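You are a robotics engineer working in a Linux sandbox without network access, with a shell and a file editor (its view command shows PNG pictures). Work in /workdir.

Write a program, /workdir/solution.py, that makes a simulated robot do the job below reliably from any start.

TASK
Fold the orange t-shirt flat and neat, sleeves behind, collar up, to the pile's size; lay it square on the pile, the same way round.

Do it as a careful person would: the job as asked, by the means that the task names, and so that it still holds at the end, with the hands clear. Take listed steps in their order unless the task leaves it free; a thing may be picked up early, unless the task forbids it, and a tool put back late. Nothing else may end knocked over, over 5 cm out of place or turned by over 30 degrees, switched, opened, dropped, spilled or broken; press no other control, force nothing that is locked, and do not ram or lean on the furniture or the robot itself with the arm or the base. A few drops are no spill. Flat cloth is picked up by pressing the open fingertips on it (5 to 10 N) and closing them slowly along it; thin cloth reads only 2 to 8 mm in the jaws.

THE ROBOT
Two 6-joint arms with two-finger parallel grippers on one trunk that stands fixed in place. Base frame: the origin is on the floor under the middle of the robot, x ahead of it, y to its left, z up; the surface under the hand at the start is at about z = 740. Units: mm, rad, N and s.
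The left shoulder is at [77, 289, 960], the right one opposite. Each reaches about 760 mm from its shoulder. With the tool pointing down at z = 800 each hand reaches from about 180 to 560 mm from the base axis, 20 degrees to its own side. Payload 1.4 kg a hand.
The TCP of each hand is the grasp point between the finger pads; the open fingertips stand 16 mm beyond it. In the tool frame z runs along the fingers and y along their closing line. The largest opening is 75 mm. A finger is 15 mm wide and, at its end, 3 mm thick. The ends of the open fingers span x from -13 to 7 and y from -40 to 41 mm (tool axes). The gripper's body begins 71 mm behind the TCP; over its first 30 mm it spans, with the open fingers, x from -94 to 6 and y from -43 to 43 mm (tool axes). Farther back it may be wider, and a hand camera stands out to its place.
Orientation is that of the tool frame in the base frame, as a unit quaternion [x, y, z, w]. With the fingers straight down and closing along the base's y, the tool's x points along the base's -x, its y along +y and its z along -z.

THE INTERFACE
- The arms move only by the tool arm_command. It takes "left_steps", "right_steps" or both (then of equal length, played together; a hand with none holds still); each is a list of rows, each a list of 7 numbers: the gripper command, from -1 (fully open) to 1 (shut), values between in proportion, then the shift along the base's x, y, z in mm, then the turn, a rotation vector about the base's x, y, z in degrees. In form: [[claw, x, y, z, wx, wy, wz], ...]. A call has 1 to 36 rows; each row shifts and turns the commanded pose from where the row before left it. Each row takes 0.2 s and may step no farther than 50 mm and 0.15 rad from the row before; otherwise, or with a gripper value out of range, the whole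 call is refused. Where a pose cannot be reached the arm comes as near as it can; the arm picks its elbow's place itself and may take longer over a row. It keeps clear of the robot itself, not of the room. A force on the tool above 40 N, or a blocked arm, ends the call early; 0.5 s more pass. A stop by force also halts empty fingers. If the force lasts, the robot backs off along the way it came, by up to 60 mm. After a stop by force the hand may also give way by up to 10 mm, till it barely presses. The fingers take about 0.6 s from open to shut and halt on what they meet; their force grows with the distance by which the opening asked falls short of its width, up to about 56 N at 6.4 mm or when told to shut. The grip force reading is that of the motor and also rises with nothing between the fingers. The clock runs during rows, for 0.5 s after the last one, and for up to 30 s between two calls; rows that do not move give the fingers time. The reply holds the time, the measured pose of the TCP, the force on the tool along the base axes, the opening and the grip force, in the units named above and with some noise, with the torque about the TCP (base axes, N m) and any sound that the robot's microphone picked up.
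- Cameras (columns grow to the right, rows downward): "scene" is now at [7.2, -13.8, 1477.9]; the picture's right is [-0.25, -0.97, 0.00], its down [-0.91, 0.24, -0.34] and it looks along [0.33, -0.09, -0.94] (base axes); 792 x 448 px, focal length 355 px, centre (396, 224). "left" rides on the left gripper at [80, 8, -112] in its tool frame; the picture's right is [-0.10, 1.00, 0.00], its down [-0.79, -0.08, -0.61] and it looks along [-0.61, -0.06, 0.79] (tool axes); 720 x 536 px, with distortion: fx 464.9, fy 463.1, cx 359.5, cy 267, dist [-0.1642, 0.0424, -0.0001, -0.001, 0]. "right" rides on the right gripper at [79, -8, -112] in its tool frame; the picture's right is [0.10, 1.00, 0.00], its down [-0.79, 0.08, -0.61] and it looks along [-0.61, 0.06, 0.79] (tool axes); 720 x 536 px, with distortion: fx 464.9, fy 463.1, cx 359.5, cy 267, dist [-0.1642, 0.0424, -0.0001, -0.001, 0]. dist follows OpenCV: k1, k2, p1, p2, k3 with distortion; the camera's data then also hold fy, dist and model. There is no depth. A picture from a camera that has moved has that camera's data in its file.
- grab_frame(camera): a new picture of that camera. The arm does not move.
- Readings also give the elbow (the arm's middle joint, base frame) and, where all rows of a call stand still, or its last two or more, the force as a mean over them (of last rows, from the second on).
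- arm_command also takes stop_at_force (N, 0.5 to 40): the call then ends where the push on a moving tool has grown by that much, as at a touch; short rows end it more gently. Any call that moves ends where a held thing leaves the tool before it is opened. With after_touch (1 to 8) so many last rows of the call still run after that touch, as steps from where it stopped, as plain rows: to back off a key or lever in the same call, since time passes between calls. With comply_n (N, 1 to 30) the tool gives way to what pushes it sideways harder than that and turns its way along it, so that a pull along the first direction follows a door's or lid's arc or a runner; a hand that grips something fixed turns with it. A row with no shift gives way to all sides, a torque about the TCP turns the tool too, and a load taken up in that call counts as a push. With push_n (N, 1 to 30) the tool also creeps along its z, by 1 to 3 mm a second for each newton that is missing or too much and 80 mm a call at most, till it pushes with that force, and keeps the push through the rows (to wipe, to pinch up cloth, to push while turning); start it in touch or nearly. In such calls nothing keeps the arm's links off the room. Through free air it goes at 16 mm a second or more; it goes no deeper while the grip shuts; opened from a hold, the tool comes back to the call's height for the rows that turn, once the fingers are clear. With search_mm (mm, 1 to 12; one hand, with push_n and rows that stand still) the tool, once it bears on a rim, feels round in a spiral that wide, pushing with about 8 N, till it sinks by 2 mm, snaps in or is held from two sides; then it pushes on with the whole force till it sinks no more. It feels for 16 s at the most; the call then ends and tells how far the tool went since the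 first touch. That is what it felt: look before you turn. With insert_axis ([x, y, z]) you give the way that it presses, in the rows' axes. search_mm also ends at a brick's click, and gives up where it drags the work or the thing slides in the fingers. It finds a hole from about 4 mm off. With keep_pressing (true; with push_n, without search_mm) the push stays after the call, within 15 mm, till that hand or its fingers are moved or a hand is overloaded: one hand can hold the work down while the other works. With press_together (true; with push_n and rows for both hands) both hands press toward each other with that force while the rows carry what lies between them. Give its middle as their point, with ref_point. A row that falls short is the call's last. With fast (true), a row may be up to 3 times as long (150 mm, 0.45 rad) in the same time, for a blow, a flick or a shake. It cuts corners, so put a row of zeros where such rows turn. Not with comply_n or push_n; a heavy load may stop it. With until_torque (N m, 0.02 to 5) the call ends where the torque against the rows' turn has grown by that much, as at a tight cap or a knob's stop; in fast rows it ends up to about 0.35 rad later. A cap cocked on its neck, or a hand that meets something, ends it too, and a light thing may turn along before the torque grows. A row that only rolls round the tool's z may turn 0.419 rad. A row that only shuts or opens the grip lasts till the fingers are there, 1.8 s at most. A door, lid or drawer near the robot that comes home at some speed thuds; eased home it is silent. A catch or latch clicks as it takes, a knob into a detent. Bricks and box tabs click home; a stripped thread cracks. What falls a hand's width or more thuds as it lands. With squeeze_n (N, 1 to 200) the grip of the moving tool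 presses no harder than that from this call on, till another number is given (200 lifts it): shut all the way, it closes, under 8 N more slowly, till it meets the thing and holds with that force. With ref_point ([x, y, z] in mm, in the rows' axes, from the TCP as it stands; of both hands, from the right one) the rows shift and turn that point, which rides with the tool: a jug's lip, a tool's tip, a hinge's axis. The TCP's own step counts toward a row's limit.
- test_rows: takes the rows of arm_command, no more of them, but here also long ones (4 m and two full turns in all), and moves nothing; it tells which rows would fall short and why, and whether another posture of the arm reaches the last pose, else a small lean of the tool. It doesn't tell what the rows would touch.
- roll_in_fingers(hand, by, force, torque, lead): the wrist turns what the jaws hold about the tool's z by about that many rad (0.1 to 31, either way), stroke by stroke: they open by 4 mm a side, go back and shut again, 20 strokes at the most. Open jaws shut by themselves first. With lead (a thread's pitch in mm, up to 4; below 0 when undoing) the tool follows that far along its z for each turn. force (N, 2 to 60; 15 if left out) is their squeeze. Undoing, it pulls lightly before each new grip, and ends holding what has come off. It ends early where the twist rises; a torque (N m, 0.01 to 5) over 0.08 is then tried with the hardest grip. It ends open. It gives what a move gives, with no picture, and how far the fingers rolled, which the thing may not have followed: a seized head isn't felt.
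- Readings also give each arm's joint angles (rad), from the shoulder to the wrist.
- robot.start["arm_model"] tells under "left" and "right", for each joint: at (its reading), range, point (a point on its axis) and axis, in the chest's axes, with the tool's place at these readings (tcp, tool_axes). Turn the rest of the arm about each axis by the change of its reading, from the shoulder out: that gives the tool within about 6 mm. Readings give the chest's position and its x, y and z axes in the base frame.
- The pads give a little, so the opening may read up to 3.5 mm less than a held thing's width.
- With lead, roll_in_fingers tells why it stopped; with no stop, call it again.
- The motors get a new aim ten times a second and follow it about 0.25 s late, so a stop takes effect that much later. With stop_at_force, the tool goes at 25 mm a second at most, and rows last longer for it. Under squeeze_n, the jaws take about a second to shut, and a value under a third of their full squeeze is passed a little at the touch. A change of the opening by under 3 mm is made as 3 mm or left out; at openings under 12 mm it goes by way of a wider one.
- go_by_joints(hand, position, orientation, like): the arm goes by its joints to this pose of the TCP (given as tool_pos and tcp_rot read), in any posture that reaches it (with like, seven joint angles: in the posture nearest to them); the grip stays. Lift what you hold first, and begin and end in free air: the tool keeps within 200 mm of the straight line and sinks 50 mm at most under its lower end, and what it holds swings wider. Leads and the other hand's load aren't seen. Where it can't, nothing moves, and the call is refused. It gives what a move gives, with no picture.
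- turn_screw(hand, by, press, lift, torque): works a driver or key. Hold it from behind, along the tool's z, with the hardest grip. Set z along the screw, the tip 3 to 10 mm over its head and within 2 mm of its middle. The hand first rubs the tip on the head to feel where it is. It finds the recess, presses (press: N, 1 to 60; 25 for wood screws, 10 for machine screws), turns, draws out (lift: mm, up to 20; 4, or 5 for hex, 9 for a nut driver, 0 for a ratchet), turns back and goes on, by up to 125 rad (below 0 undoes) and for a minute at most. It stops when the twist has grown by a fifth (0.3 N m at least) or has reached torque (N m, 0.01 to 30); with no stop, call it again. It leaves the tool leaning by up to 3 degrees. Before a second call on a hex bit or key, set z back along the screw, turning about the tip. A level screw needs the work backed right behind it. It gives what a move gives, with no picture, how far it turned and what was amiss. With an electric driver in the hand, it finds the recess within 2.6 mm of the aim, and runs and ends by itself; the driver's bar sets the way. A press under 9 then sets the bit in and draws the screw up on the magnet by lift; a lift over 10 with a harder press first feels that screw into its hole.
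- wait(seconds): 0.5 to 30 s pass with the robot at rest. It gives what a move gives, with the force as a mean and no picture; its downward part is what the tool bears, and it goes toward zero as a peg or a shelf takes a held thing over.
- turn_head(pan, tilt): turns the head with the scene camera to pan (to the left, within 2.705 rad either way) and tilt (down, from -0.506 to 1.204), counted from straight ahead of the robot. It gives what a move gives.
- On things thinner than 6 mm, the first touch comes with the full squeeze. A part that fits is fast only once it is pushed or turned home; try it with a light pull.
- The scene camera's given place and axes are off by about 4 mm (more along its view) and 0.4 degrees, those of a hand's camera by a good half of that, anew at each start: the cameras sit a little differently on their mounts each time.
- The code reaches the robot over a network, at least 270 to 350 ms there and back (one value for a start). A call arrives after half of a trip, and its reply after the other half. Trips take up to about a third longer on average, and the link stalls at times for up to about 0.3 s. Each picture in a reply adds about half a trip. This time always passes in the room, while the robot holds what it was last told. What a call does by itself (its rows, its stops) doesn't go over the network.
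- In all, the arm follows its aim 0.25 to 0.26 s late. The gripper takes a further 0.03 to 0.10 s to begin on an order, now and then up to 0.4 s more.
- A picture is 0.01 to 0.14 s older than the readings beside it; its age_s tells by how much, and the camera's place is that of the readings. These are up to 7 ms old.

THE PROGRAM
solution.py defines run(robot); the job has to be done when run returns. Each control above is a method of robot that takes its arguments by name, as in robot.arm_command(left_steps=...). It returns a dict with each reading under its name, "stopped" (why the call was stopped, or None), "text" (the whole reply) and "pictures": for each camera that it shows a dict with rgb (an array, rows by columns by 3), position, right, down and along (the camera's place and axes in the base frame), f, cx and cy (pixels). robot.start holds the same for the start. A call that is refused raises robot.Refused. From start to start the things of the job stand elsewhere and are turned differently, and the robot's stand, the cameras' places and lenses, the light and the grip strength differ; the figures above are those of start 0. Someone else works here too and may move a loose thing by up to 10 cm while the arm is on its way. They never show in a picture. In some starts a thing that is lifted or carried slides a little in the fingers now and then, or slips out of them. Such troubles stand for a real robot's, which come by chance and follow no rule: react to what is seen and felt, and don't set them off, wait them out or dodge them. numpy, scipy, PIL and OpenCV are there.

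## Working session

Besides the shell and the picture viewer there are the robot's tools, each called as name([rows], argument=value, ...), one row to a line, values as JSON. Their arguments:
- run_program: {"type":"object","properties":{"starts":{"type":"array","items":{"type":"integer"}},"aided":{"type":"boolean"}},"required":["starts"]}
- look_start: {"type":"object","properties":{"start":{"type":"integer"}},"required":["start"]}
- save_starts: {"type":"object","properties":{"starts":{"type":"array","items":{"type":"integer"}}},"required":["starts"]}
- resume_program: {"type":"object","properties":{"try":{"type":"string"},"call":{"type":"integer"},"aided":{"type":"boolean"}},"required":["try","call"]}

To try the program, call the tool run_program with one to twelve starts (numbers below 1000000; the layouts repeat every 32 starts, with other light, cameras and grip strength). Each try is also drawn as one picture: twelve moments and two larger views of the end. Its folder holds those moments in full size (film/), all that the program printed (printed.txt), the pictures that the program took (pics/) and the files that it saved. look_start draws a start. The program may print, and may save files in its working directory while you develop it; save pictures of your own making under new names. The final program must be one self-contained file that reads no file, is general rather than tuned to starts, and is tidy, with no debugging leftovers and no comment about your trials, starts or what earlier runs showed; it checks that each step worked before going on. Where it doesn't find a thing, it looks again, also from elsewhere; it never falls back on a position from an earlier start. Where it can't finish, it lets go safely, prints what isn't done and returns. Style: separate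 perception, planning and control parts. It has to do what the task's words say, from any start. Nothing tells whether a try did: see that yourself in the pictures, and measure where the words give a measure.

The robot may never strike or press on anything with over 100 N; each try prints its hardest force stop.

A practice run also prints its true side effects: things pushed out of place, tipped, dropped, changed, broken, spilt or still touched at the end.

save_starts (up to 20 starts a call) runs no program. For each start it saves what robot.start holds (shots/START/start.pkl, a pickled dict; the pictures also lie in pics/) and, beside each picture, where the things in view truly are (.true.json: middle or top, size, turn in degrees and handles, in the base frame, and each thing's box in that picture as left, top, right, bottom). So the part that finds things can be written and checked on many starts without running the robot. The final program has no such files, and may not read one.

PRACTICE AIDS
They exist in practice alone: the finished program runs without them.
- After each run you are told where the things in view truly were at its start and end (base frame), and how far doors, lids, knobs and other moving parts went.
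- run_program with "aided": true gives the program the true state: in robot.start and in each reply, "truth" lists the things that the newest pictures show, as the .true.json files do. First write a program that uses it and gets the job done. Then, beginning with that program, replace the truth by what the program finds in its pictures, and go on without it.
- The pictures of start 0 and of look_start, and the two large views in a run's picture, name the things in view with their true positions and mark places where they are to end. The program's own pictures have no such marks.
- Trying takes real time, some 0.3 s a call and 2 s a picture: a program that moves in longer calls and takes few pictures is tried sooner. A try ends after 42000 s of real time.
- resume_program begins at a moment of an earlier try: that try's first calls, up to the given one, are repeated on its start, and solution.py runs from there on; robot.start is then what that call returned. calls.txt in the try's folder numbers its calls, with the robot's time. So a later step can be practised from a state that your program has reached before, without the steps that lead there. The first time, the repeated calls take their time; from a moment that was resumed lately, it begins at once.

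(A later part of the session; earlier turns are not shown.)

```bash
cd /workdir/fin; ls; wc -l a_head.py b_see.py c_plan.py d_ctl.py e_job.py; cat a_head.py; cat c_plan.py
```

```text
a_head.py
b2.py
b3.py
b4.py
b_see.py
build.sh
c_plan.py
cal.py
cal2.py
d_ctl.py
e_job.py
ed.py
ends.py
fake3.py
fill.py
hang.py
log.txt
press.py
r1.py
r2.py
r3.py
r4.py
r5.py
r6.py
r7.py
seq.py
st2.py
stages.py
strips.py
sumr.sh
t_all.py
t_ch.py
t_fold.py
t_neg.py
t_wr2.py
t_wr3.py
tab.py
tries.py
truec.py
turned.py
wr.py
x1.py
xdev.py
xdev2.py
   88 a_head.py
  376 b_see.py
  234 c_plan.py
  218 d_ctl.py
  208 e_job.py
 1124 total
"""Fold a T-shirt, sides and sleeves behind and then in half, and lay it on the pile.

The shirt is slid round till its collar points to the left. Each side is pinched along its fold line, lifted till
it hangs, and laid back on itself, so that it ends underneath. The strip that this leaves is pinched at its middle,
hangs doubled from the hand, is drawn over the pile with the collar on top, and is stroked smooth there.

Units are mm, N and degrees. A Frame on a garment has u from its lower edge toward the collar, v to the left of that.
"""
import contextlib
import math
from collections import namedtuple

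import cv2
import numpy as np
from scipy.optimize import minimize
from scipy.spatial import cKDTree
from scipy.spatial.transform import Rotation

TABLE_Z = 740.0
PILE_HEIGHT = 42.0
HANDS = ("left", "right")
FULL_OPENING = 75.0
TIP = np.array([-3.0, 0.0, 16.0])      # middle of the fingertips, in tool axes
UP = np.array([0.0, 0.0, 1.0])


class Setback(Exception):
    """A step went wrong; it may be tried again after a new look."""


class Unfinished(Exception):
    """The job cannot be carried on; the message says what is not done."""


# ---------------------------------------------------------------- geometry

def turn(axis, degrees):
    axis = np.asarray(axis, float)
    return cv2.Rodrigues(axis * math.radians(degrees) / np.linalg.norm(axis))[0]


def rotvec(matrix):
    return Rotation.from_matrix(matrix).as_rotvec()


def pointing_down(yaw):
    """Fingers straight down, closing along the v of a frame that is turned by yaw."""
    return turn(UP, yaw) @ np.diag([-1.0, 1.0, -1.0])


def yaw_of(tool):
    return math.degrees(math.atan2(-tool[0, 1], tool[1, 1]))


def wrapped(degrees):
    return (degrees + 180.0) % 360.0 - 180.0


def at_height(point, height):
    return np.array([point[0], point[1], TABLE_Z + height])


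class Frame:
    """A level frame; calling it gives the base-frame point at (u, v, height over the table)."""

    def __init__(self, origin, angle):
        self.origin = at_height(origin, 0.0)
        self.angle = wrapped(angle)
        self.u, self.v, _ = turn(UP, angle).T

    def __call__(self, u, v, height=0.0):
        return self.origin + u * self.u + v * self.v + height * UP

    def moved(self, u, v, angle=0.0):
        return Frame(self(u, v), self.angle + angle)

    def local(self, points):
        return (np.asarray(points)[..., :2] - self.origin[:2]) @ np.array([self.u[:2], self.v[:2]]).T

    def placed(self, points):
        return points @ np.array([self.u[:2], self.v[:2]]) + self.origin[:2]

    def toward(self, other, part, pivot):
        """The frame on its way to the other one, its point (pivot, 0) going in a straight line."""
        middle = (1 - part) * self(pivot, 0) + part * other(pivot, 0)
        return Frame(middle, self.angle + part * wrapped(other.angle - self.angle)).moved(-pivot, 0)


# ---------------------------------------------------------------- planning

SIDE_GRIPS = {"left": 0.905, "right": 0.06}     # along the shirt, as parts of its length
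SIDE_TILTS = {"left": 0.0, "right": 2.0}        # against the sag of the wrist, so that both fingertips bear
SIDE_OPENING = 45.0
HALF_OPENING = 72.0
FLAP_OVERLAP = 13.0
FIRST_DRAW = (-12.0, 0.0)       # v of the hand over the pile's far and near end: the hanging collar drifts to the left

# How far inward and how high each hand goes to fold the first side under.
FIRST_WAYS = {"left": ((4, 22), (92, 120), (205, 155), (102, 81), (14, 20), (-22, 10)),
              "right": ((4, 22), (85, 108), (190, 140), (95, 73), (14, 20), (-22, 10))}

# A pose of the fingertips, the opening there and the length of the rows that lead to it. None means as before.
Key = namedtuple("Key", "tip tool opening step", defaults=(None, None, 45.0))


class Arm:
    """Closed-form reach test of one arm, with its dimensions taken from the arm model."""

    def __init__(self, model, chest):
        point = np.array(model["point"]) + chest
        axis = np.array(model["axis"])
        tool = np.array(model["tool_axes"]).T
        self.base = point[0, :2]
        self.shoulder = np.array([np.linalg.norm(point[1, :2] - self.base), point[1, 2]])
        self.upper = np.linalg.norm(point[3] - point[1])
        self.fore = np.linalg.norm(point[4] - point[3])
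        wrist = point[6] + axis[6] * np.dot(point[5] - point[6], axis[6])
        self.link = np.linalg.norm(wrist - point[4])
        self.wrist = tool.T @ (wrist - np.array(model["tcp"]) - chest)
        bend = math.acos(np.dot(point[3] - point[1], point[4] - point[3]) / self.upper / self.fore)
        self.elbow_offset = model["at"][3] - bend
        self.pitch_limit = model["range"][4][1] - 0.08
        self.roll_limit = model["range"][6][1] - 0.06

    def heading(self, point):
        return math.degrees(math.atan2(point[1] - self.base[1], point[0] - self.base[0]))

    def reaches(self, tip, tool):
        wrist = tip + tool @ (self.wrist - TIP)
        out = wrist[:2] - self.base
        radius = np.linalg.norm(out)
        pitch = math.atan2(tool[:2, 2] @ out / radius, tool[2, 2]) % (2 * math.pi)
        r = radius - self.link * math.sin(pitch) - self.shoulder[0]
        z = wrist[2] - self.link * math.cos(pitch) - self.shoulder[1]
        cos_bend = (r * r + z * z - self.upper ** 2 - self.fore ** 2) / (2 * self.upper * self.fore)
        if not -0.96 < cos_bend < 0.88:
            return False
        bend = math.acos(cos_bend)
        shoulder = math.atan2(r, z) - math.atan2(self.fore * math.sin(bend), self.upper + self.fore * cos_bend)
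        return abs(pitch - shoulder - bend - self.elbow_offset) < self.pitch_limit

    def can_roll(self, tip, tool):
        """Whether the last joint can turn the fingers that way."""
        out = (tip + tool @ (self.wrist - TIP))[:2] - self.base
        unrolled = np.cross([-out[1], out[0], 0.0], tool[:, 2])
        return unrolled @ tool[:, 0] > math.cos(self.roll_limit) * np.linalg.norm(unrolled)

    def leaned(self, tip, tool, axis=None):
        """The tool orientation nearest to the given one, leaning outward, that reaches the tip; or None."""
        side = np.array([tip[1] - self.base[1], self.base[0] - tip[0], 0.0])
        axis = side if axis is None or axis @ side == 0 else axis * np.sign(axis @ side)
        candidates = (turn(axis, lean) @ tool for lean in range(70))
        return next((candidate for candidate in candidates if self.reaches(tip, candidate)), None)

    def level_tool(self, tip, yaw):
        """Fingers down, leaning no more than the reach needs, if possible with both fingertips at one height."""
        tool = pointing_down(yaw)
        leaned = self.leaned(tip + 15 * UP, tool, tool[:, 1])
        if leaned is None or leaned[2, 2] > -math.cos(math.radians(35)):
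            leaned = self.leaned(tip + 15 * UP, tool)
        return tool if leaned is None else leaned

    def sink(self, tip, force):
        """How far the aim must lie under a surface for this soft arm to press on it with that force."""
        radius = np.linalg.norm(tip[:2] - self.base)
        return float(np.clip(force / 0.7 * (radius / 290.0) ** 1.4, 7.0, 32.0))


def work_place(table_edge, pile):
    """Where the shirt's hem is to lie for folding: collar to the left, on the table, clear of the pile."""
    left_most = max(pile.frame(u, pile.width / 2)[1] for u in (0, pile.length))
    return Frame((max(402.0, table_edge + 160), max(-185.0, left_most + 62)), 94)


def lies_at(shirt, goal):
    return abs(wrapped(shirt.frame.angle - 90)) < 13 and np.linalg.norm(shirt.frame.origin - goal.origin) < 85


def plan_turn(arms, shirt, goal):
    """Keys that press on two points of the shirt and slide it, flat and taut, to the frame goal."""
    start = shirt.frame
    points, yaws = {}, {}
    for hand, v, x, span, twist in (("left", 0.435, 605, (0.6, 0.7), 45), ("right", -0.315, 262, (0.125, 0.29), 100)):
        u = (x - start(0, v * shirt.width)[0]) / max(start.u[0], 0.5)
        points[hand] = np.array([np.clip(u, span[0] * shirt.length, span[1] * shirt.length), v * shirt.width])
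        yaws[hand] = arms[hand].heading(start(*points[hand])) - twist
    middle = np.mean(list(points.values()), axis=0)
    keys = {hand: [] for hand in HANDS}
    for part in np.linspace(0, 1, 7):
        frame = start.toward(goal, part, shirt.length / 2)
        for hand, point in points.items():
            tip = frame(*(point + 6 * part * (point - middle) / np.linalg.norm(point - middle)))
            tool = pointing_down(yaws[hand] + wrapped(frame.angle - start.angle))
            keys[hand].append(Key(tip - arms[hand].sink(tip, 6.0) * UP, tool, 0.0, 32.0 if part else 11.0))
    return keys


def plan_stretch(arms, shirt, side):
    """Keys that press on both ends of one side of the shirt and draw it taut."""
    keys = {}
    for hand, part, pull, twist in (("left", 0.84, 32.0, 180), ("right", 0.1, -16.0, 0)):
        tips = [shirt.frame(part * shirt.length + way, side * 0.32 * shirt.width) for way in (0, pull)]
        tool = arms[hand].level_tool(tips[-1], shirt.frame.angle - twist)
        keys[hand] = [Key(tip - arms[hand].sink(tip, 6.0) * UP, tool, 0.0, 11.0) for tip in tips]
    return keys


def strip_widths(shirt, pile):
    """Width between the side folds at each hand.

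    It is the pile's at the shoulders. Half way down, the two flaps just overlap, so that one pinch takes them both.
    """
    chest, middle = np.ptp(pile.frame.local(pile.outline)[:, 1]) + 2, shirt.width / 2 - FLAP_OVERLAP
    slope = (chest - middle) / (0.85 - 0.48)
    return {hand: middle + slope * (SIDE_GRIPS[hand] - 0.48) for hand in HANDS}


def plan_first_side(shirt, pile):
    """The fold line's distance from the centre line at each hand, and the hands' ways.

    At the shoulder the line lies a little farther out, to keep the sleeve clear of the second fold.
    """
    widths = strip_widths(shirt, pile)
    return {"left": widths["left"] / 2 + 2, "right": widths["right"] / 2 - 2}, FIRST_WAYS


def plan_second_side(shirt, pile, first_fold):
    """The same for the second side. It makes up for the first, and goes no farther than the cloth between allows."""
    lines, ways = {}, {}
    for (hand, width), back in zip(strip_widths(shirt, pile).items(), (0, 12)):
        folded = np.polyval(first_fold, SIDE_GRIPS[hand] * shirt.length)
        lines[hand] = float(np.clip(width - folded, width / 2 - 8, width / 2 + 8))
        span = lines[hand] + folded - SIDE_OPENING / 2
        ways[hand] = ((2, 22), (0.65 * span, 0.78 * span), (span + back + 14, span + 16), (span + back - 2, span + 2),
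                      (back + 12, 20), (back - 6, 10))
    return lines, ways


def side_spot(arm, hand, frame, u, v):
    """The pose in which a hand pinches the shirt's side at (u, v)."""
    tip = frame(u, v)
    tool = arm.level_tool(tip, frame.angle - (180 if hand == "left" else 0))
    return Key(tip, tool @ turn([1, 0, 0], SIDE_TILTS[hand]), SIDE_OPENING)


def plan_side_fold(grips, tools, inward, ways):
    """Keys that lift the pinched line over the shirt till the flap hangs free, and lay it back on the flap.

    The hands keep the line between them taut.
    """
    apart = math.dist(grips["left"][:2], grips["right"][:2]) + 9
    along = np.cross(inward, UP)
    along *= np.sign(along @ (grips["left"] - grips["right"]))
    keys = {hand: [] for hand in HANDS}
    for i, points in enumerate(zip(*(ways[hand] for hand in HANDS))):
        left, right = (at_height(grips[hand], height) + over * inward for hand, (over, height) in zip(HANDS, points))
        gap = (left - right) @ along
        more = math.sqrt(apart ** 2 - math.dist(left, right) ** 2 + gap ** 2) - gap
        for hand, tip in zip(HANDS, (left + more / 2 * along, right - more / 2 * along)):
            keys[hand].append(Key(tip, None if i else tools[hand], None, 40.0 if i < 3 else 30.0))
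    return keys


def half_line(strip):
    """The (u, v) at which to pinch the strip: where its flaps overlap, with the collar's half a little longer."""
    middle = strip.middle.mean()
    return strip.length / 2 - 11, middle + float(np.clip(0.5 * (middle - strip.centre), -3, 3))


class Laying:
    """Keys that draw the doubled shirt, hanging from the hand, over the pile from its far end.

    far and near are how much to the left of the pile's middle the hand passes over its two ends. The hand keeps
    the lean that it picked the shirt up with, and lies square to the pile, as far as its wrist allows.
    """

    def __init__(self, arm, centre, tool, hanging):
        self.centre, self.hanging = centre, hanging
        self.grip = 27 - hanging / 2        # the u at which the draw ends, short of the pile's near edge
        upright = pointing_down(centre.angle - 90)
        lean = rotvec(turn(UP, centre.angle - 90 - yaw_of(tool)) @ tool @ upright.T)
        tools = [cv2.Rodrigues(part * lean)[0] @ upright for part in np.linspace(1, 0, 11)]
        tools += [turn(UP, more) @ upright for more in range(90)]
        self.tool = next((own for own in tools if arm.can_roll(centre(self.grip - 50, 0), own)), tools[-1])

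    def key(self, u, v, height, step):
        """Close to the trunk the hand leans away from it."""
        tip = self.centre(u, v, PILE_HEIGHT + height)
        return Key(tip, turn(self.centre.v, np.interp(tip[0], [193, 215], [22, 0])) @ self.tool, None, step)

    def above(self, far):
        return self.key(1.07 * self.hanging, far, self.hanging + 55, 35.0)

    def aside(self):
        """Out of the camera's view of the pile, the shirt hanging clear of it."""
        return Key(at_height((230, -490), PILE_HEIGHT + self.hanging + 55), self.tool, None, 35.0)

    def draw(self, far, near):
        return [self.key(1.02 * self.hanging, far, self.hanging - 5, 25.0),
                self.key(0.26 * self.hanging, (far + near) / 2, 0.51 * self.hanging, 28.0),
                self.key(self.grip, near, 35, 25.0)]

    def lift(self, near):
        return [self.key(0.26 * self.hanging, near, 0.61 * self.hanging, 35.0),
                self.key(0.66 * self.hanging, near, self.hanging + 25, 35.0)]

    def set_down(self, overhang, near):
        """Pulls the collar, which overhangs the pile's far edge, home and lowers the fold."""
        return self.key(self.grip - float(np.clip(overhang, 12, 45)), near, 20, 15.0)


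def plan_smoothing(arm, frame, length, pleat=None):
    """Spots from which the fingers spread across the folded shirt: along its middle, or astride a pleat."""
    if pleat is None:
        points, opening = [(part * length, 0.0) for part in (0.72, 0.45, 0.16)], 42.0
    else:
        u, v = np.clip(pleat, [0.16 * length + 20, -20], [0.72 * length - 20, 20])
        points, opening = [(u + 20, v), (u - 20, v)], 34.0
    tips = [frame(u, v, PILE_HEIGHT + 16) for u, v in points]
    return [Key(tip, arm.level_tool(tip, frame.angle), opening) for tip in tips]
```

```bash
cd /workdir/fin; cat e_job.py
```

```text
# ---------------------------------------------------------------- the job

TRIES = 3
TOLERANCE = 25.0        # of the folded shirt's size and edges


class Job:
    """The steps of the job. Each begins with a look and ends with one that checks it."""

    def __init__(self, robot):
        self.eyes = Eyes(robot)
        self.hands = Hands(robot)
        self.arms = self.hands.arms
        self.bias = {hand: np.zeros(2) for hand in HANDS}
        self.shirt = self.pile = self.pile_view = None

    def do(self):
        """Folds the shirt and lays it on the pile; returns what is measured of it there."""
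        self.hands.park()
        self.persist(self.fold_first_side, "the shirt is not folded")
        self.persist(self.fold_second_side, "only one side of the shirt is folded")
        self.persist(self.lay_on_pile, "the shirt is not folded in half and laid on the pile")
        self.persist(self.smooth, "the shirt on the pile is not stroked smooth")
        return self.persist(self.measure, "the shirt is not known to lie neatly on the pile")

    def persist(self, step, undone):
        setbacks = []
        for _ in range(TRIES):
            try:
                return step()
            except Setback as setback:
                setbacks.append(str(setback))
                self.hands.withdraw()
        raise Unfinished(f"{undone} ({'; '.join(dict.fromkeys(setbacks))})")

    def see_pile(self):
        self.pile, self.pile_view = self.eyes.find("the pile", find_pile, PILE_HEIGHT - 8)
        if abs(self.pile.frame.angle) > 70:
            raise Setback("the pile is turned too far for the hand to lay the shirt the same way round")

    def see_shirt(self):
        self.shirt, view = self.eyes.find("the spread-out shirt", lambda view: find_shirt(view, self.shirt), 2)
        return view

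    def see_half_folded(self):
        return self.eyes.find("the shirt with one side folded", lambda view: find_half_folded(view, self.shirt), 4)

    def see_strip(self):
        return self.eyes.find("the shirt with both sides folded", lambda view: find_strip(view, self.shirt), 8)

    def see_package(self):
        return self.eyes.find("the folded shirt", lambda view: find_oblong(view.outline(view.orange),
                                                                           self.pile.frame.angle), PILE_HEIGHT + 14)

    def expect_still(self, view):
        if self.eyes.has_moved(view, "orange"):
            raise Setback("the shirt was moved")

    def for_hand(self, hand, frame):
        """A frame from the scene view, where this hand finds it."""
        return Frame(frame.origin[:2] + self.bias[hand], frame.angle)

    def sight(self, spots, view, outline, across=None):
        """Hovers over the spots and renews the hands' biases from the cloth's edge (a straight one: across it)."""
        self.hands.hover(spots, height=25.0)
        self.expect_still(view)
        for hand, spot in spots.items():
            for again in (False, True):
                if again:
                    self.hands.hover({hand: spot}, way=45.0, height=45.0)
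                bias = hand_bias(self.eyes.picture(hand), max(view.height, 3), self.hands.pose(hand)[0], outline,
                                 self.bias[hand])
                if bias is not None:
                    change = bias - self.bias[hand]
                    self.bias[hand] += change if across is None else across * (change @ across)
                    break

    def place_shirt(self):
        """Slides the shirt to where both hands reach its sides and draws it smooth; returns the view of it there."""
        view = self.see_shirt()
        goal = work_place(view.near_edge(), self.pile)
        for _ in range(TRIES + 1):
            if not lies_at(self.shirt, goal):
                keys = plan_turn(self.arms, self.shirt, goal)
            elif side := find_wrinkle(view, self.shirt):
                keys = plan_stretch(self.arms, self.shirt, side)
            else:
                return view
            if self.hands.hover({hand: own[0]._replace(tip=at_height(own[0].tip, 0)) for hand, own in keys.items()}):
                self.expect_still(view)
                self.hands.go(keys)
            self.hands.rise(HANDS, (2, 20, 95))
            self.hands.park()
            view = self.see_shirt()
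        if not lies_at(self.shirt, goal):
            raise Setback("the shirt could not be slid round")
        return view

    def fold_side(self, view, frame, outline, side, lines, ways):
        """Folds the side at +v (side 1) or at -v (side -1) under."""
        def spots(points):
            return {hand: side_spot(self.arms[hand], hand, self.for_hand(hand, frame), u, side * v)
                    for hand, (u, v) in points.items()}

        length, inward = self.shirt.length, -side * frame.v
        self.sight(spots({"left": (length - 35, 72), "right": (32, self.shirt.width / 2 - 25)}), view, outline)
        grips = spots({hand: (SIDE_GRIPS[hand] * length, lines[hand]) for hand in HANDS})
        self.hands.pinch(grips, 20 * inward, force=9.0, wanted=2.45, least=2.45)
        keys = plan_side_fold({hand: self.hands.pose(hand)[0] for hand in HANDS},
                              {hand: grips[hand].tool for hand in HANDS}, inward, ways)
        if not self.hands.go(keys, holding=True):
            self.hands.go({hand: own[-1:] for hand, own in keys.items()})
        self.hands.release(HANDS, -18 * inward)
        self.hands.park()

    def fold_first_side(self):
        self.see_pile()
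        view, shirt = self.place_shirt(), self.shirt
        self.fold_side(view, shirt.frame, shirt.frame.placed(shirt.outline), 1, *plan_first_side(shirt, self.pile))
        self.see_half_folded()

    def fold_second_side(self):
        half, view = self.see_half_folded()
        self.fold_side(view, half.frame, half.outline, -1, *plan_second_side(self.shirt, self.pile, half.fold))
        self.see_strip()

    def pick_up(self, strip, view):
        """Lifts the strip by its middle, so that it hangs doubled; returns the tool's axes and the hanging length."""
        u, v = half_line(strip)
        frame = self.for_hand("right", strip.frame)
        tool = self.arms["right"].level_tool(frame(u, 0, 2), frame.angle - 90)
        self.sight({"right": Key(frame(u, strip.width / 2 - 35, 8), tool, HALF_OPENING)}, view, strip.outline,
                   across=frame.v[:2])
        spot = Key(self.for_hand("right", strip.frame)(u, v, 2), tool, HALF_OPENING)
        self.hands.pinch({"right": spot}, np.zeros(3), force=10.0, wanted=7.1, least=5.6)
        grip, hanging = self.hands.pose("right")[0], strip.length - u - 33
        self.hands.carry("right", [Key(at_height(grip, 40), tool, None, 25.0),
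                                   Key(at_height(grip, hanging + 95) + 15 * frame.u, tool, None, 35.0)])
        return tool, hanging

    def bring_over_pile(self, tool, hanging):
        """Carries the hanging shirt over the pile's far end; returns the frame in the pile's middle and the plan."""
        for _ in range(TRIES):
            centre = self.pile.frame.moved(self.pile.length / 2, 0)
            laying = Laying(self.arms["right"], self.for_hand("right", centre), tool, hanging)
            self.hands.carry("right", [laying.above(FIRST_DRAW[0])])
            if not self.eyes.has_moved(self.pile_view, "blue"):
                return centre, laying
            self.hands.carry("right", [laying.aside()])
            self.see_pile()
        raise Setback("the pile does not stay in its place")

    def lay_on_pile(self):
        """Draws the shirt over the pile, and anew with a correction while it is seen to lie askew."""
        self.see_pile()
        strip, view = self.see_strip()
        centre, laying = self.bring_over_pile(*self.pick_up(strip, view))
        far, near = FIRST_DRAW
        for attempt in range(TRIES):
            if attempt:
                self.hands.carry("right", laying.lift(near) + [laying.above(far)])
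            self.hands.carry("right", laying.draw(far, near))
            draped, _ = self.eyes.search(lambda seen: find_draped(seen, centre, laying.grip, strip), PILE_HEIGHT + 14)
            reach, collar, fold = draped or Draped(self.pile.length / 2 + 20, 0.0, 0.0)
            near -= float(np.clip(fold, -20, 20))
            if abs(collar) < 13 and abs(fold) < 15:
                break
            far -= float(np.clip(1.4 * collar - 0.4 * fold, -35, 35))
        self.hands.go({"right": [laying.set_down(reach - self.pile.length / 2 - 4, near)]})
        self.hands.release(["right"], -30 * centre.u, opening=36.0)
        self.hands.park(["right"])

    def smooth(self):
        """Strokes the folded shirt flat along its middle, and then wherever a pleat is still seen."""
        for attempt in range(TRIES):
            package, view = self.see_package()
            pleat = find_pleat(view, package) if attempt else None
            if attempt and pleat is None:
                return
            frame = self.for_hand("right", package.frame)
            for spot in plan_smoothing(self.arms["right"], frame, package.length, pleat):
                self.hands.spread("right", spot, force=6.0)
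            self.hands.park(["right"])

    def measure(self):
        pile, (package, view) = self.pile, self.see_package()
        misses = edge_misses(package, pile)
        longer, wider = misses[:2] + misses[2:]
        found = (f"against the pile its length differs by {longer:.0f} mm, its width by {wider:.0f} mm, its edges by "
                 f"up to {np.abs(misses).max():.0f} mm and its direction by "
                 f"{wrapped(package.frame.angle - pile.frame.angle):.0f} degrees")
        if max(abs(longer), abs(wider), *np.abs(misses)) > TOLERANCE:
            raise Unfinished("the shirt does not lie neatly on the pile: " + found)
        if find_pleat(view, package) is not None:
            raise Unfinished("the shirt lies on the pile, but a pleat is left in it: " + found)
        return found


def run(robot):
    job = Job(robot)
    try:
        print("The shirt is folded and lies on the pile:", job.do())
    except Unfinished as unfinished:
        print("Not done:", unfinished)
    except robot.Refused as refusal:
        print("Not done: the folding was broken off, as the robot refused a call:", refusal)
        with contextlib.suppress(robot.Refused):
            job.hands.withdraw()
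```

```bash
cd /workdir/fin; cat b_see.py
```

```text
# ---------------------------------------------------------------- perception

VIEW_X, VIEW_Y, VIEW_STEP = (140.0, 900.0), (-720.0, 640.0), 2.0
CLEAR_ROWS = 180        # rows of a hand camera's picture that the fingers never cover

Shirt = namedtuple("Shirt", "frame length width outline")       # the outline is in the frame's own axes
HalfFolded = namedtuple("HalfFolded", "frame outline fold")     # fold: the folded edge as a line, v over u
Oblong = namedtuple("Oblong", "frame length width outline")
Strip = namedtuple("Strip", "frame length width outline middle chest centre")
Draped = namedtuple("Draped", "reach collar fold")      # u of the collar; v of the middle at the collar, at the fold


def square(size):
    return np.ones((size, size), np.uint8)


def opened(mask, size):
    return cv2.morphologyEx(mask.astype(np.uint8), cv2.MORPH_OPEN, square(size))


def colours(image):
    """Masks of the orange shirt, the blue shirt on the pile and the green table."""
    r, g, b = cv2.split(image)
    return ((r > 1.15 * g) & (r > 1.4 * b) & (r > 50),
            (b > 1.2 * g) & (b > 1.6 * r) & (b > 60),
            (g > 1.08 * r) & (g > 1.04 * b) & (g > 35))


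def contour(mask, least_pixels):
    """Row and column of the pixels round the largest patch of the mask, or None."""
    contours = cv2.findContours(opened(mask, 3), cv2.RETR_EXTERNAL, cv2.CHAIN_APPROX_NONE)[0]
    largest = max(contours, key=cv2.contourArea, default=None)
    if largest is None or cv2.contourArea(largest) < least_pixels:
        return None
    return largest[:, 0, ::-1]


class View:
    """A scene picture resampled on a level plane (rows along x, columns along y), split by colour."""

    def __init__(self, picture, height):
        x = np.arange(*VIEW_X, VIEW_STEP, dtype=np.float32)[:, None]
        y = np.arange(*VIEW_Y, VIEW_STEP, dtype=np.float32)[None, :]
        eye = np.asarray(picture["position"], float)

        def along(name):
            axis = picture[name]
            return (x - eye[0]) * axis[0] + (y - eye[1]) * axis[1] + (TABLE_Z + height - eye[2]) * axis[2]

        depth = along("along")
        column = (picture["cx"] + picture["f"] * along("right") / depth).astype(np.float32)
        row = (picture["cy"] + picture["f"] * along("down") / depth).astype(np.float32)
        image = cv2.remap(np.ascontiguousarray(picture["rgb"]), column, row, cv2.INTER_LINEAR)
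        self.eye, self.height = eye, height
        self.image = cv2.blur(image.astype(np.float32), (2, 2))
        self.orange, self.blue, self.table = colours(self.image)

    @staticmethod
    def points(pixels):
        return (pixels - 0.5) * VIEW_STEP + [VIEW_X[0], VIEW_Y[0]]

    def outline(self, mask):
        pixels = contour(mask, 3000)
        return None if pixels is None else self.points(pixels)

    def free_outline(self):
        """The part of the shirt's outline that borders on the table, not on something in front of it."""
        pixels = contour(self.orange, 1500)
        if pixels is None:
            return None
        other = cv2.dilate(opened(~self.orange & ~self.table, 5), square(9))
        free = pixels[other[pixels[:, 0], pixels[:, 1]] == 0]
        return self.points(free) if len(free) > 40 else None

    def patch(self, frame, u, v, raised=0.0):
        """The picture on a grid of the frame, raised over the view's plane: rows at the given u, columns at v."""
        points = frame.placed(np.stack(np.meshgrid(u, v, indexing="ij"), axis=-1))
        points += (points - self.eye[:2]) * raised / (self.eye[2] - TABLE_Z - self.height - raised)
        pixels = ((points - [VIEW_X[0], VIEW_Y[0]]) / VIEW_STEP + 0.5).astype(np.float32)
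        return cv2.remap(self.image, pixels[..., 1], pixels[..., 0], cv2.INTER_LINEAR)

    def near_edge(self):
        """The x at which the table top comes into sight in front of the robot."""
        ahead = slice(int((-150 - VIEW_Y[0]) / VIEW_STEP), int((300 - VIEW_Y[0]) / VIEW_STEP))
        covered = (self.table | self.orange)[:, ahead].mean(axis=1) > 0.9
        return VIEW_X[0] + VIEW_STEP * np.argmax(covered)

    def pure(self, mask):
        """The pixels of the mask that have its usual hue and are not dark, unlike an arm in the cloth's glow."""
        if not mask.any():
            return mask
        light = self.image.sum(axis=2) + 1
        hue = self.image / light[..., None]
        usual = np.abs(hue - np.median(hue[mask], axis=0)).sum(axis=2) < 0.09
        return mask & usual & (light > 0.6 * np.median(light[mask]))

    def shift_since(self, earlier, colour):
        """The area that the thing of that colour has bared or newly covered since the earlier view."""
        covered = self.pure(getattr(self, colour)) & earlier.pure(earlier.table)
        bared = earlier.pure(getattr(earlier, colour)) & self.pure(self.table)
        return opened(covered | bared, 5).sum() * VIEW_STEP ** 2


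def fit_line(points):
    """Slope and offset of the second coordinate over the first, leaving out stray points."""
    kept = points
    for _ in range(3):
        line = np.polyfit(kept[:, 0], kept[:, 1], 1)
        miss = np.abs(np.polyval(line, points[:, 0]) - points[:, 1])
        kept = points[miss <= max(2.0, 2.0 * np.median(miss))]
    return line


def mirror_axes(outline):
    """Frames along the likeliest mirror axes of an outline, the best first."""
    tree, middle = cKDTree(outline), (outline.max(axis=0) + outline.min(axis=0)) / 2

    def frame_at(axis):
        return Frame(middle, axis[0]).moved(0, axis[1])

    def asymmetry(axis, cap=40):
        frame = frame_at(axis)
        return np.minimum(tree.query(frame.placed(frame.local(outline[::8]) * [1, -1]))[0], cap).mean()

    guesses = [min(((angle, shift) for angle in range(first, first + 45, 5) for shift in (-30, -10, 10, 30)),
                   key=asymmetry) for first in range(-25, 155, 45)]
    for axis in sorted(guesses, key=asymmetry):
        for cap in (30, 8):
            options = {"initial_simplex": np.array(axis) + [[0, 0], [cap / 8, 0], [0, cap / 2]], "xatol": 0.1}
            axis = minimize(asymmetry, axis, (cap,), "Nelder-Mead", options=options).x
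        if asymmetry(axis, 8) < 7.0:
            yield frame_at(axis)


def through_collar(frame, outline, width, sides):
    """The frame set from the hem's middle (as the unfolded sides show it) through the middle of the collar."""
    own = frame.local(outline)
    u, v = own.T
    edges = [side * v[(u > 25) & (u < 110) & (np.abs(side * v - width / 2) < 25)] for side in sides]
    shifts = [side * (np.median(edge) - width / 2) for side, edge in zip(sides, edges) if len(edge) > 15]
    hem = np.array([65.0, np.mean(shifts) if shifts else 0.0])
    points = [own[(np.abs(side * v - 60) < 25) & (u > 0.8 * u.max())] for side in (1, -1)]
    if min(map(len, points)) < 10:
        return frame
    neck = np.mean([point[point[:, 0] > point[:, 0].max() - 5].mean(axis=0) for point in points], axis=0)
    slope = (neck[1] - hem[1]) / (neck[0] - hem[0])
    return frame.moved(0, hem[1] - slope * hem[0], math.degrees(math.atan(slope)))


def find_shirt(view, known):
    """The spread-out shirt: a mirror-like outline with sleeves wider than its body, sized as a known one. Or None."""
    outline = view.free_outline()
    for frame in () if outline is None else mirror_axes(outline):
        u, v = frame.local(outline).T
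        if u[np.argmax(np.abs(v))] < (u.min() + u.max()) / 2:
            frame, u, v = frame.moved(0, 0, 180), -u, -v
        length = u.max() - u.min()
        body = np.abs(v[(u > u.min() + 0.1 * length) & (u < u.min() + 0.5 * length)])
        if len(body) < 40:
            continue
        width = 2 * np.median(body)
        if np.abs(v).max() < 0.65 * width or length < 1.1 * width:
            continue
        if known and max(abs(length / known.length - 1), abs(width / known.width - 1)) > 0.075:
            continue
        hem = u[(u < u.min() + 25) & (np.abs(v) < 0.4 * width)]
        frame = through_collar(frame.moved(np.median(hem) if len(hem) > 20 else u.min(), 0), outline, width, (1, -1))
        own = frame.local(outline)
        return Shirt(frame, own[:, 0].max(), width, own)
    return None


def find_wrinkle(view, shirt):
    """The side (1 or -1) on which a wrinkle's shadow runs across the spread-out shirt; None if it is smooth."""
    u, v = np.arange(0.15, 0.8, 0.0045) * shirt.length, np.arange(0.2, 0.36, 0.006) * shirt.width
    shadows = {}
    for side in (1, -1):
        shade = np.log(view.patch(shirt.frame, u, side * v).sum(axis=2) + 1)
        slope = np.gradient(cv2.GaussianBlur(shade, (0, 0), 1.0), axis=0)
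        shadows[side] = cv2.GaussianBlur(np.abs(cv2.blur(slope, (7, 1))), (0, 0), 1.5).mean(axis=1).max()
    side = max(shadows, key=shadows.get)
    return side if shadows[side] > 0.014 else None


def follow(shape, frame, outline):
    """The frame shifted and turned till the shape (in its axes) lies on the outline, and the share that does."""
    tree = cKDTree(outline)
    shape = shape[::4]
    for reach in (80, 50, 30, 30, 20, 20, 12, 12, 8, 8, 8):
        distance, index = tree.query(frame.placed(shape))
        near = distance < reach
        if near.sum() < 10:
            return frame, 0.0
        own, seen = shape[near], outline[index[near]]
        a, b = own - own.mean(axis=0), seen - seen.mean(axis=0)
        angle = math.degrees(math.atan2(np.sum(a[:, 0] * b[:, 1] - a[:, 1] * b[:, 0]), np.sum(a * b)))
        frame = Frame(seen.mean(axis=0), angle).moved(*-own.mean(axis=0))
    return frame, np.mean(tree.query(frame.placed(shape))[0] < 10)


def find_half_folded(view, shirt):
    """The shirt with the side at its +v folded under, known by its other side. None if it does not lie so."""
    outline = view.free_outline()
    if outline is None:
        return None
    shape = shirt.outline[shirt.outline[:, 1] < 50]
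    centred = shirt.frame.moved(*shirt.frame.local(outline).mean(axis=0) - shape.mean(axis=0) - [0, 55])
    frame, share = max((follow(shape, guess, outline) for guess in (shirt.frame, centred)), key=lambda fit: fit[1])
    if share < 0.55:
        return None
    frame = through_collar(frame, outline, shirt.width, (-1,))
    own = frame.local(outline)
    edge = own[(own[:, 0] > 30) & (own[:, 0] < 0.9 * shirt.length) & (own[:, 1] > 35)]
    if len(edge) < 40 or np.percentile(edge[:, 1], 80) > 0.42 * shirt.width:
        return None
    return HalfFolded(frame, outline, fit_line(edge))


def find_oblong(outline, angle):
    """A folded garment that lies lengthwise roughly along angle; the frame is in the middle of its lower edge."""
    if outline is None:
        return None
    middle, _, tilt = cv2.minAreaRect(outline.astype(np.float32))
    frame = Frame(middle, (tilt - angle + 45) % 90 - 45 + angle)
    own = frame.local(outline)
    half = own.max(axis=0)
    sides = [own[(np.abs(own[:, 0] + 0.08 * half[0]) < 0.72 * half[0]) & (side * own[:, 1] > 0)] for side in (1, -1)]
    if min(map(len, sides)) < 20:
        return None
    left, right = (fit_line(side) for side in sides)
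    frame = frame.moved(0, (left[1] + right[1]) / 2, math.degrees(math.atan((left[0] + right[0]) / 2)))
    u, v = frame.local(outline).T
    width = left[1] - right[1]
    lower = u[(u < 0) & (np.abs(v) < 0.4 * width)]
    if len(lower) < 10:
        return None
    start = np.percentile(lower, 35)
    return Oblong(frame.moved(start, 0), u.max() - start, width, outline)


def collar_contrast(view, oblong):
    """How strongly a collar's band shows against the plain cloth in the upper end of a folded garment."""
    image = view.patch(oblong.frame, np.arange(0.62, 0.9, 0.01) * oblong.length, np.arange(-20.0, 21.0, 2.0))
    shade = np.log(image.sum(axis=2).mean(axis=1) + 1)
    return np.max(np.minimum(shade[:-10], shade[10:]) - shade[5:-5])


def find_pile(view):
    """The top shirt of the pile, its frame pointing to its collar. None if it is not seen whole."""
    outline = view.outline(view.blue)
    oblongs = [oblong for oblong in (find_oblong(outline, angle) for angle in (0, 90, 180, 270))
               if oblong is not None and 1.12 < oblong.length / oblong.width < 1.45]
    return max(oblongs, key=lambda oblong: collar_contrast(view, oblong), default=None)


def sides_at(oblong, part):
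    """The v of the left and the right side of a folded garment at that part of its length, or None."""
    own = oblong.frame.local(oblong.outline) - [part * oblong.length, 0]
    own = own[np.abs(own[:, 0]) < min(50, 0.55 * (1 - part) * oblong.length)]
    middle = (own[:, 1].max() + own[:, 1].min()) / 2
    sides = [own[side * (own[:, 1] - middle) > 40] for side in (1, -1)]
    return np.array([fit_line(side)[1] for side in sides]) if min(map(len, sides)) > 15 else None


def print_middle(view, oblong):
    """The v of the middle of the print on the chest, which marks the shirt's centre line."""
    v = np.arange(6 - oblong.width / 2, oblong.width / 2 - 6, 2.0)
    image = view.patch(oblong.frame, np.arange(0.48, 0.76, 0.004) * oblong.length, v, raised=9.0)
    white = np.nonzero((image[..., 2] > 0.7 * image[..., 0]) & ~colours(image)[2])[1]
    return float(np.mean(np.percentile(v[white], [3, 97]))) if len(white) > 100 else 0.0


def find_strip(view, shirt):
    """The shirt with both sides folded under, with the v of its sides half way and at the chest. Else None."""
    oblong = find_oblong(view.outline(view.orange), shirt.frame.angle)
    if oblong is None or abs(oblong.length / shirt.length - 1) > 0.12 or oblong.width > 0.6 * shirt.width:
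        return None
    middle, chest = sides_at(oblong, 0.48), sides_at(oblong, 0.84)
    return None if middle is None or chest is None else Strip(*oblong, middle, chest, print_middle(view, oblong))


def last_edge(cloth, clear):
    """For each row, the index of its last cloth pixel; NaN where something in front hides what lies beyond it."""
    last = cloth.shape[1] - 1 - np.argmax(cloth[:, ::-1], axis=1)
    beyond = np.minimum(last + 4, cloth.shape[1] - 1)
    return np.where(cloth.any(axis=1) & clear[np.arange(len(last)), beyond], last, np.nan)


def find_draped(view, centre, grip, strip):
    """Where the shirt lies on the pile while the hand, at u = grip, still holds its fold. None if it is not seen."""
    u, v = np.arange(-150.0, 230.0, 2.0), np.arange(-170.0, 171.0, 2.0)
    image = view.patch(centre, u, v)
    orange, blue, table = colours(image)
    cloth = opened(orange, 3) > 0
    left = v[0] + 2 * last_edge(cloth, blue | table | (image.min(axis=2) > 110))
    right = v[-1] - 2 * last_edge(cloth[:, ::-1], (blue | table)[:, ::-1])
    ends = u[0] + 2 * last_edge(cloth.T, (blue | table).T)
    if np.isfinite(ends).sum() < 15:
        return None
    reach = np.nanpercentile(ends, 85)

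    def middle(start, end, width):
        band = (u > start) & (u < end)
        both = band & (left - right > 0.75 * width)
        if both.sum() >= 6:
            return np.median(left[both] + right[both]) / 2
        return np.nanmedian(left[band]) - width / 2 if np.isfinite(left[band]).sum() >= 4 else None

    collar = middle(reach - 95, reach - 35, np.ptp(strip.chest))
    fold = middle(grip + 5, grip + 60, np.ptp(strip.middle))
    return None if collar is None or fold is None else Draped(reach, collar, fold)


def find_pleat(view, package):
    """The (u, v) of the sharpest lengthwise shadow in the plain cloth of the folded shirt; None if it is smooth."""
    u, v = np.arange(0.2 * package.length, 0.74 * package.length, 2.0), np.arange(-58.0, 59.0, 2.0)
    image = view.patch(package.frame, u, v, raised=8.0)
    r, g, b = cv2.split(image + 1)
    plain = cv2.erode(opened(colours(image)[0] & (b / r < np.median(b / r) + 0.1), 7), square(3))
    slope = np.gradient(cv2.GaussianBlur(np.log(r + g), (0, 0), 1.0), axis=1) * plain
    shadow = cv2.GaussianBlur(np.abs(cv2.blur(slope, (1, 7))), (0, 0), 3.0)
    row, column = np.unravel_index(shadow.argmax(), shadow.shape)
    return (u[row], v[column]) if shadow.max() > 0.025 else None


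def edge_misses(package, pile):
    """How far the lower, right, upper and left edge of the folded shirt lie beyond those of the pile.

    Seen at a slant, its thick sides widen the shirt's outline by about 5 mm all round.
    """
    own, under = (pile.frame.local(oblong.outline) for oblong in (package, pile))
    return np.concatenate([under.min(axis=0) - own.min(axis=0), own.max(axis=0) - under.max(axis=0)]) - 5


def close_outline(picture, height):
    """The cloth's edge that a hand camera sees ahead of its fingers, as points on a level plane."""
    r, g, b = cv2.split(cv2.blur(picture["rgb"][:CLEAR_ROWS].astype(np.float32), (3, 3)))
    pixels = contour((r > 1.15 * g) & (r > 1.4 * b) & (r > 30), 2000)
    if pixels is None:
        return None
    printed = cv2.dilate(((r > 0.95 * g) & (b > 0.7 * r) & (r > 215)).astype(np.uint8), square(11))
    inside = (pixels > 2).all(axis=1) & (pixels < np.array(r.shape) - 3).all(axis=1)
    pixels = pixels[inside & (printed[pixels[:, 0], pixels[:, 1]] == 0)]
    if len(pixels) < 120:
        return None
    pixels = pixels[::len(pixels) // 60, ::-1].astype(float)
    lens = np.array([[picture["f"], 0, picture["cx"]], [0, picture.get("fy", picture["f"]), picture["cy"]], [0, 0, 1]])
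    flat = cv2.undistortPoints(pixels[:, None], lens, np.asarray(picture.get("dist", np.zeros(5)), float))[:, 0]
    rays = flat @ np.array([picture["right"], picture["down"]]) + picture["along"]
    eye = np.asarray(picture["position"], float)
    return (eye + rays * (TABLE_Z + height - eye[2]) / rays[:, 2:])[:, :2]


def hand_bias(picture, height, tip, outline, expected):
    """What to add to a place in the scene view for this hand to meet it, from an edge that both cameras see."""
    points = close_outline(picture, height)
    if points is None:
        return None
    weights = 1 / (1 + np.sum((points - picture["position"][:2]) ** 2, axis=1) / 50 ** 2)
    weights /= weights.sum()
    tree = cKDTree(outline)

    def misses(guess):
        return tree.query((points - tip[:2]) @ turn(UP, guess[2])[:2, :2].T + tip[:2] - guess[:2])[0]

    def cost(guess, cap):
        doubt = np.sum((guess[:2] - expected) ** 2) / 25 ** 2 + (guess[2] / 8) ** 2
        return weights @ np.minimum(misses(guess), cap) ** 2 + doubt

    steps = range(-30, 31, 5)
    best = min((np.append(expected + [x, y], 0.0) for x in steps for y in steps), key=lambda guess: cost(guess, 10))
    simplex = best + np.vstack([np.zeros(3), 3 * np.eye(3)])
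    best = minimize(cost, best, (5,), "Nelder-Mead", options={"initial_simplex": simplex, "xatol": 0.2}).x
    return best[:2] if weights @ (misses(best) < 4) > 0.7 else None
```

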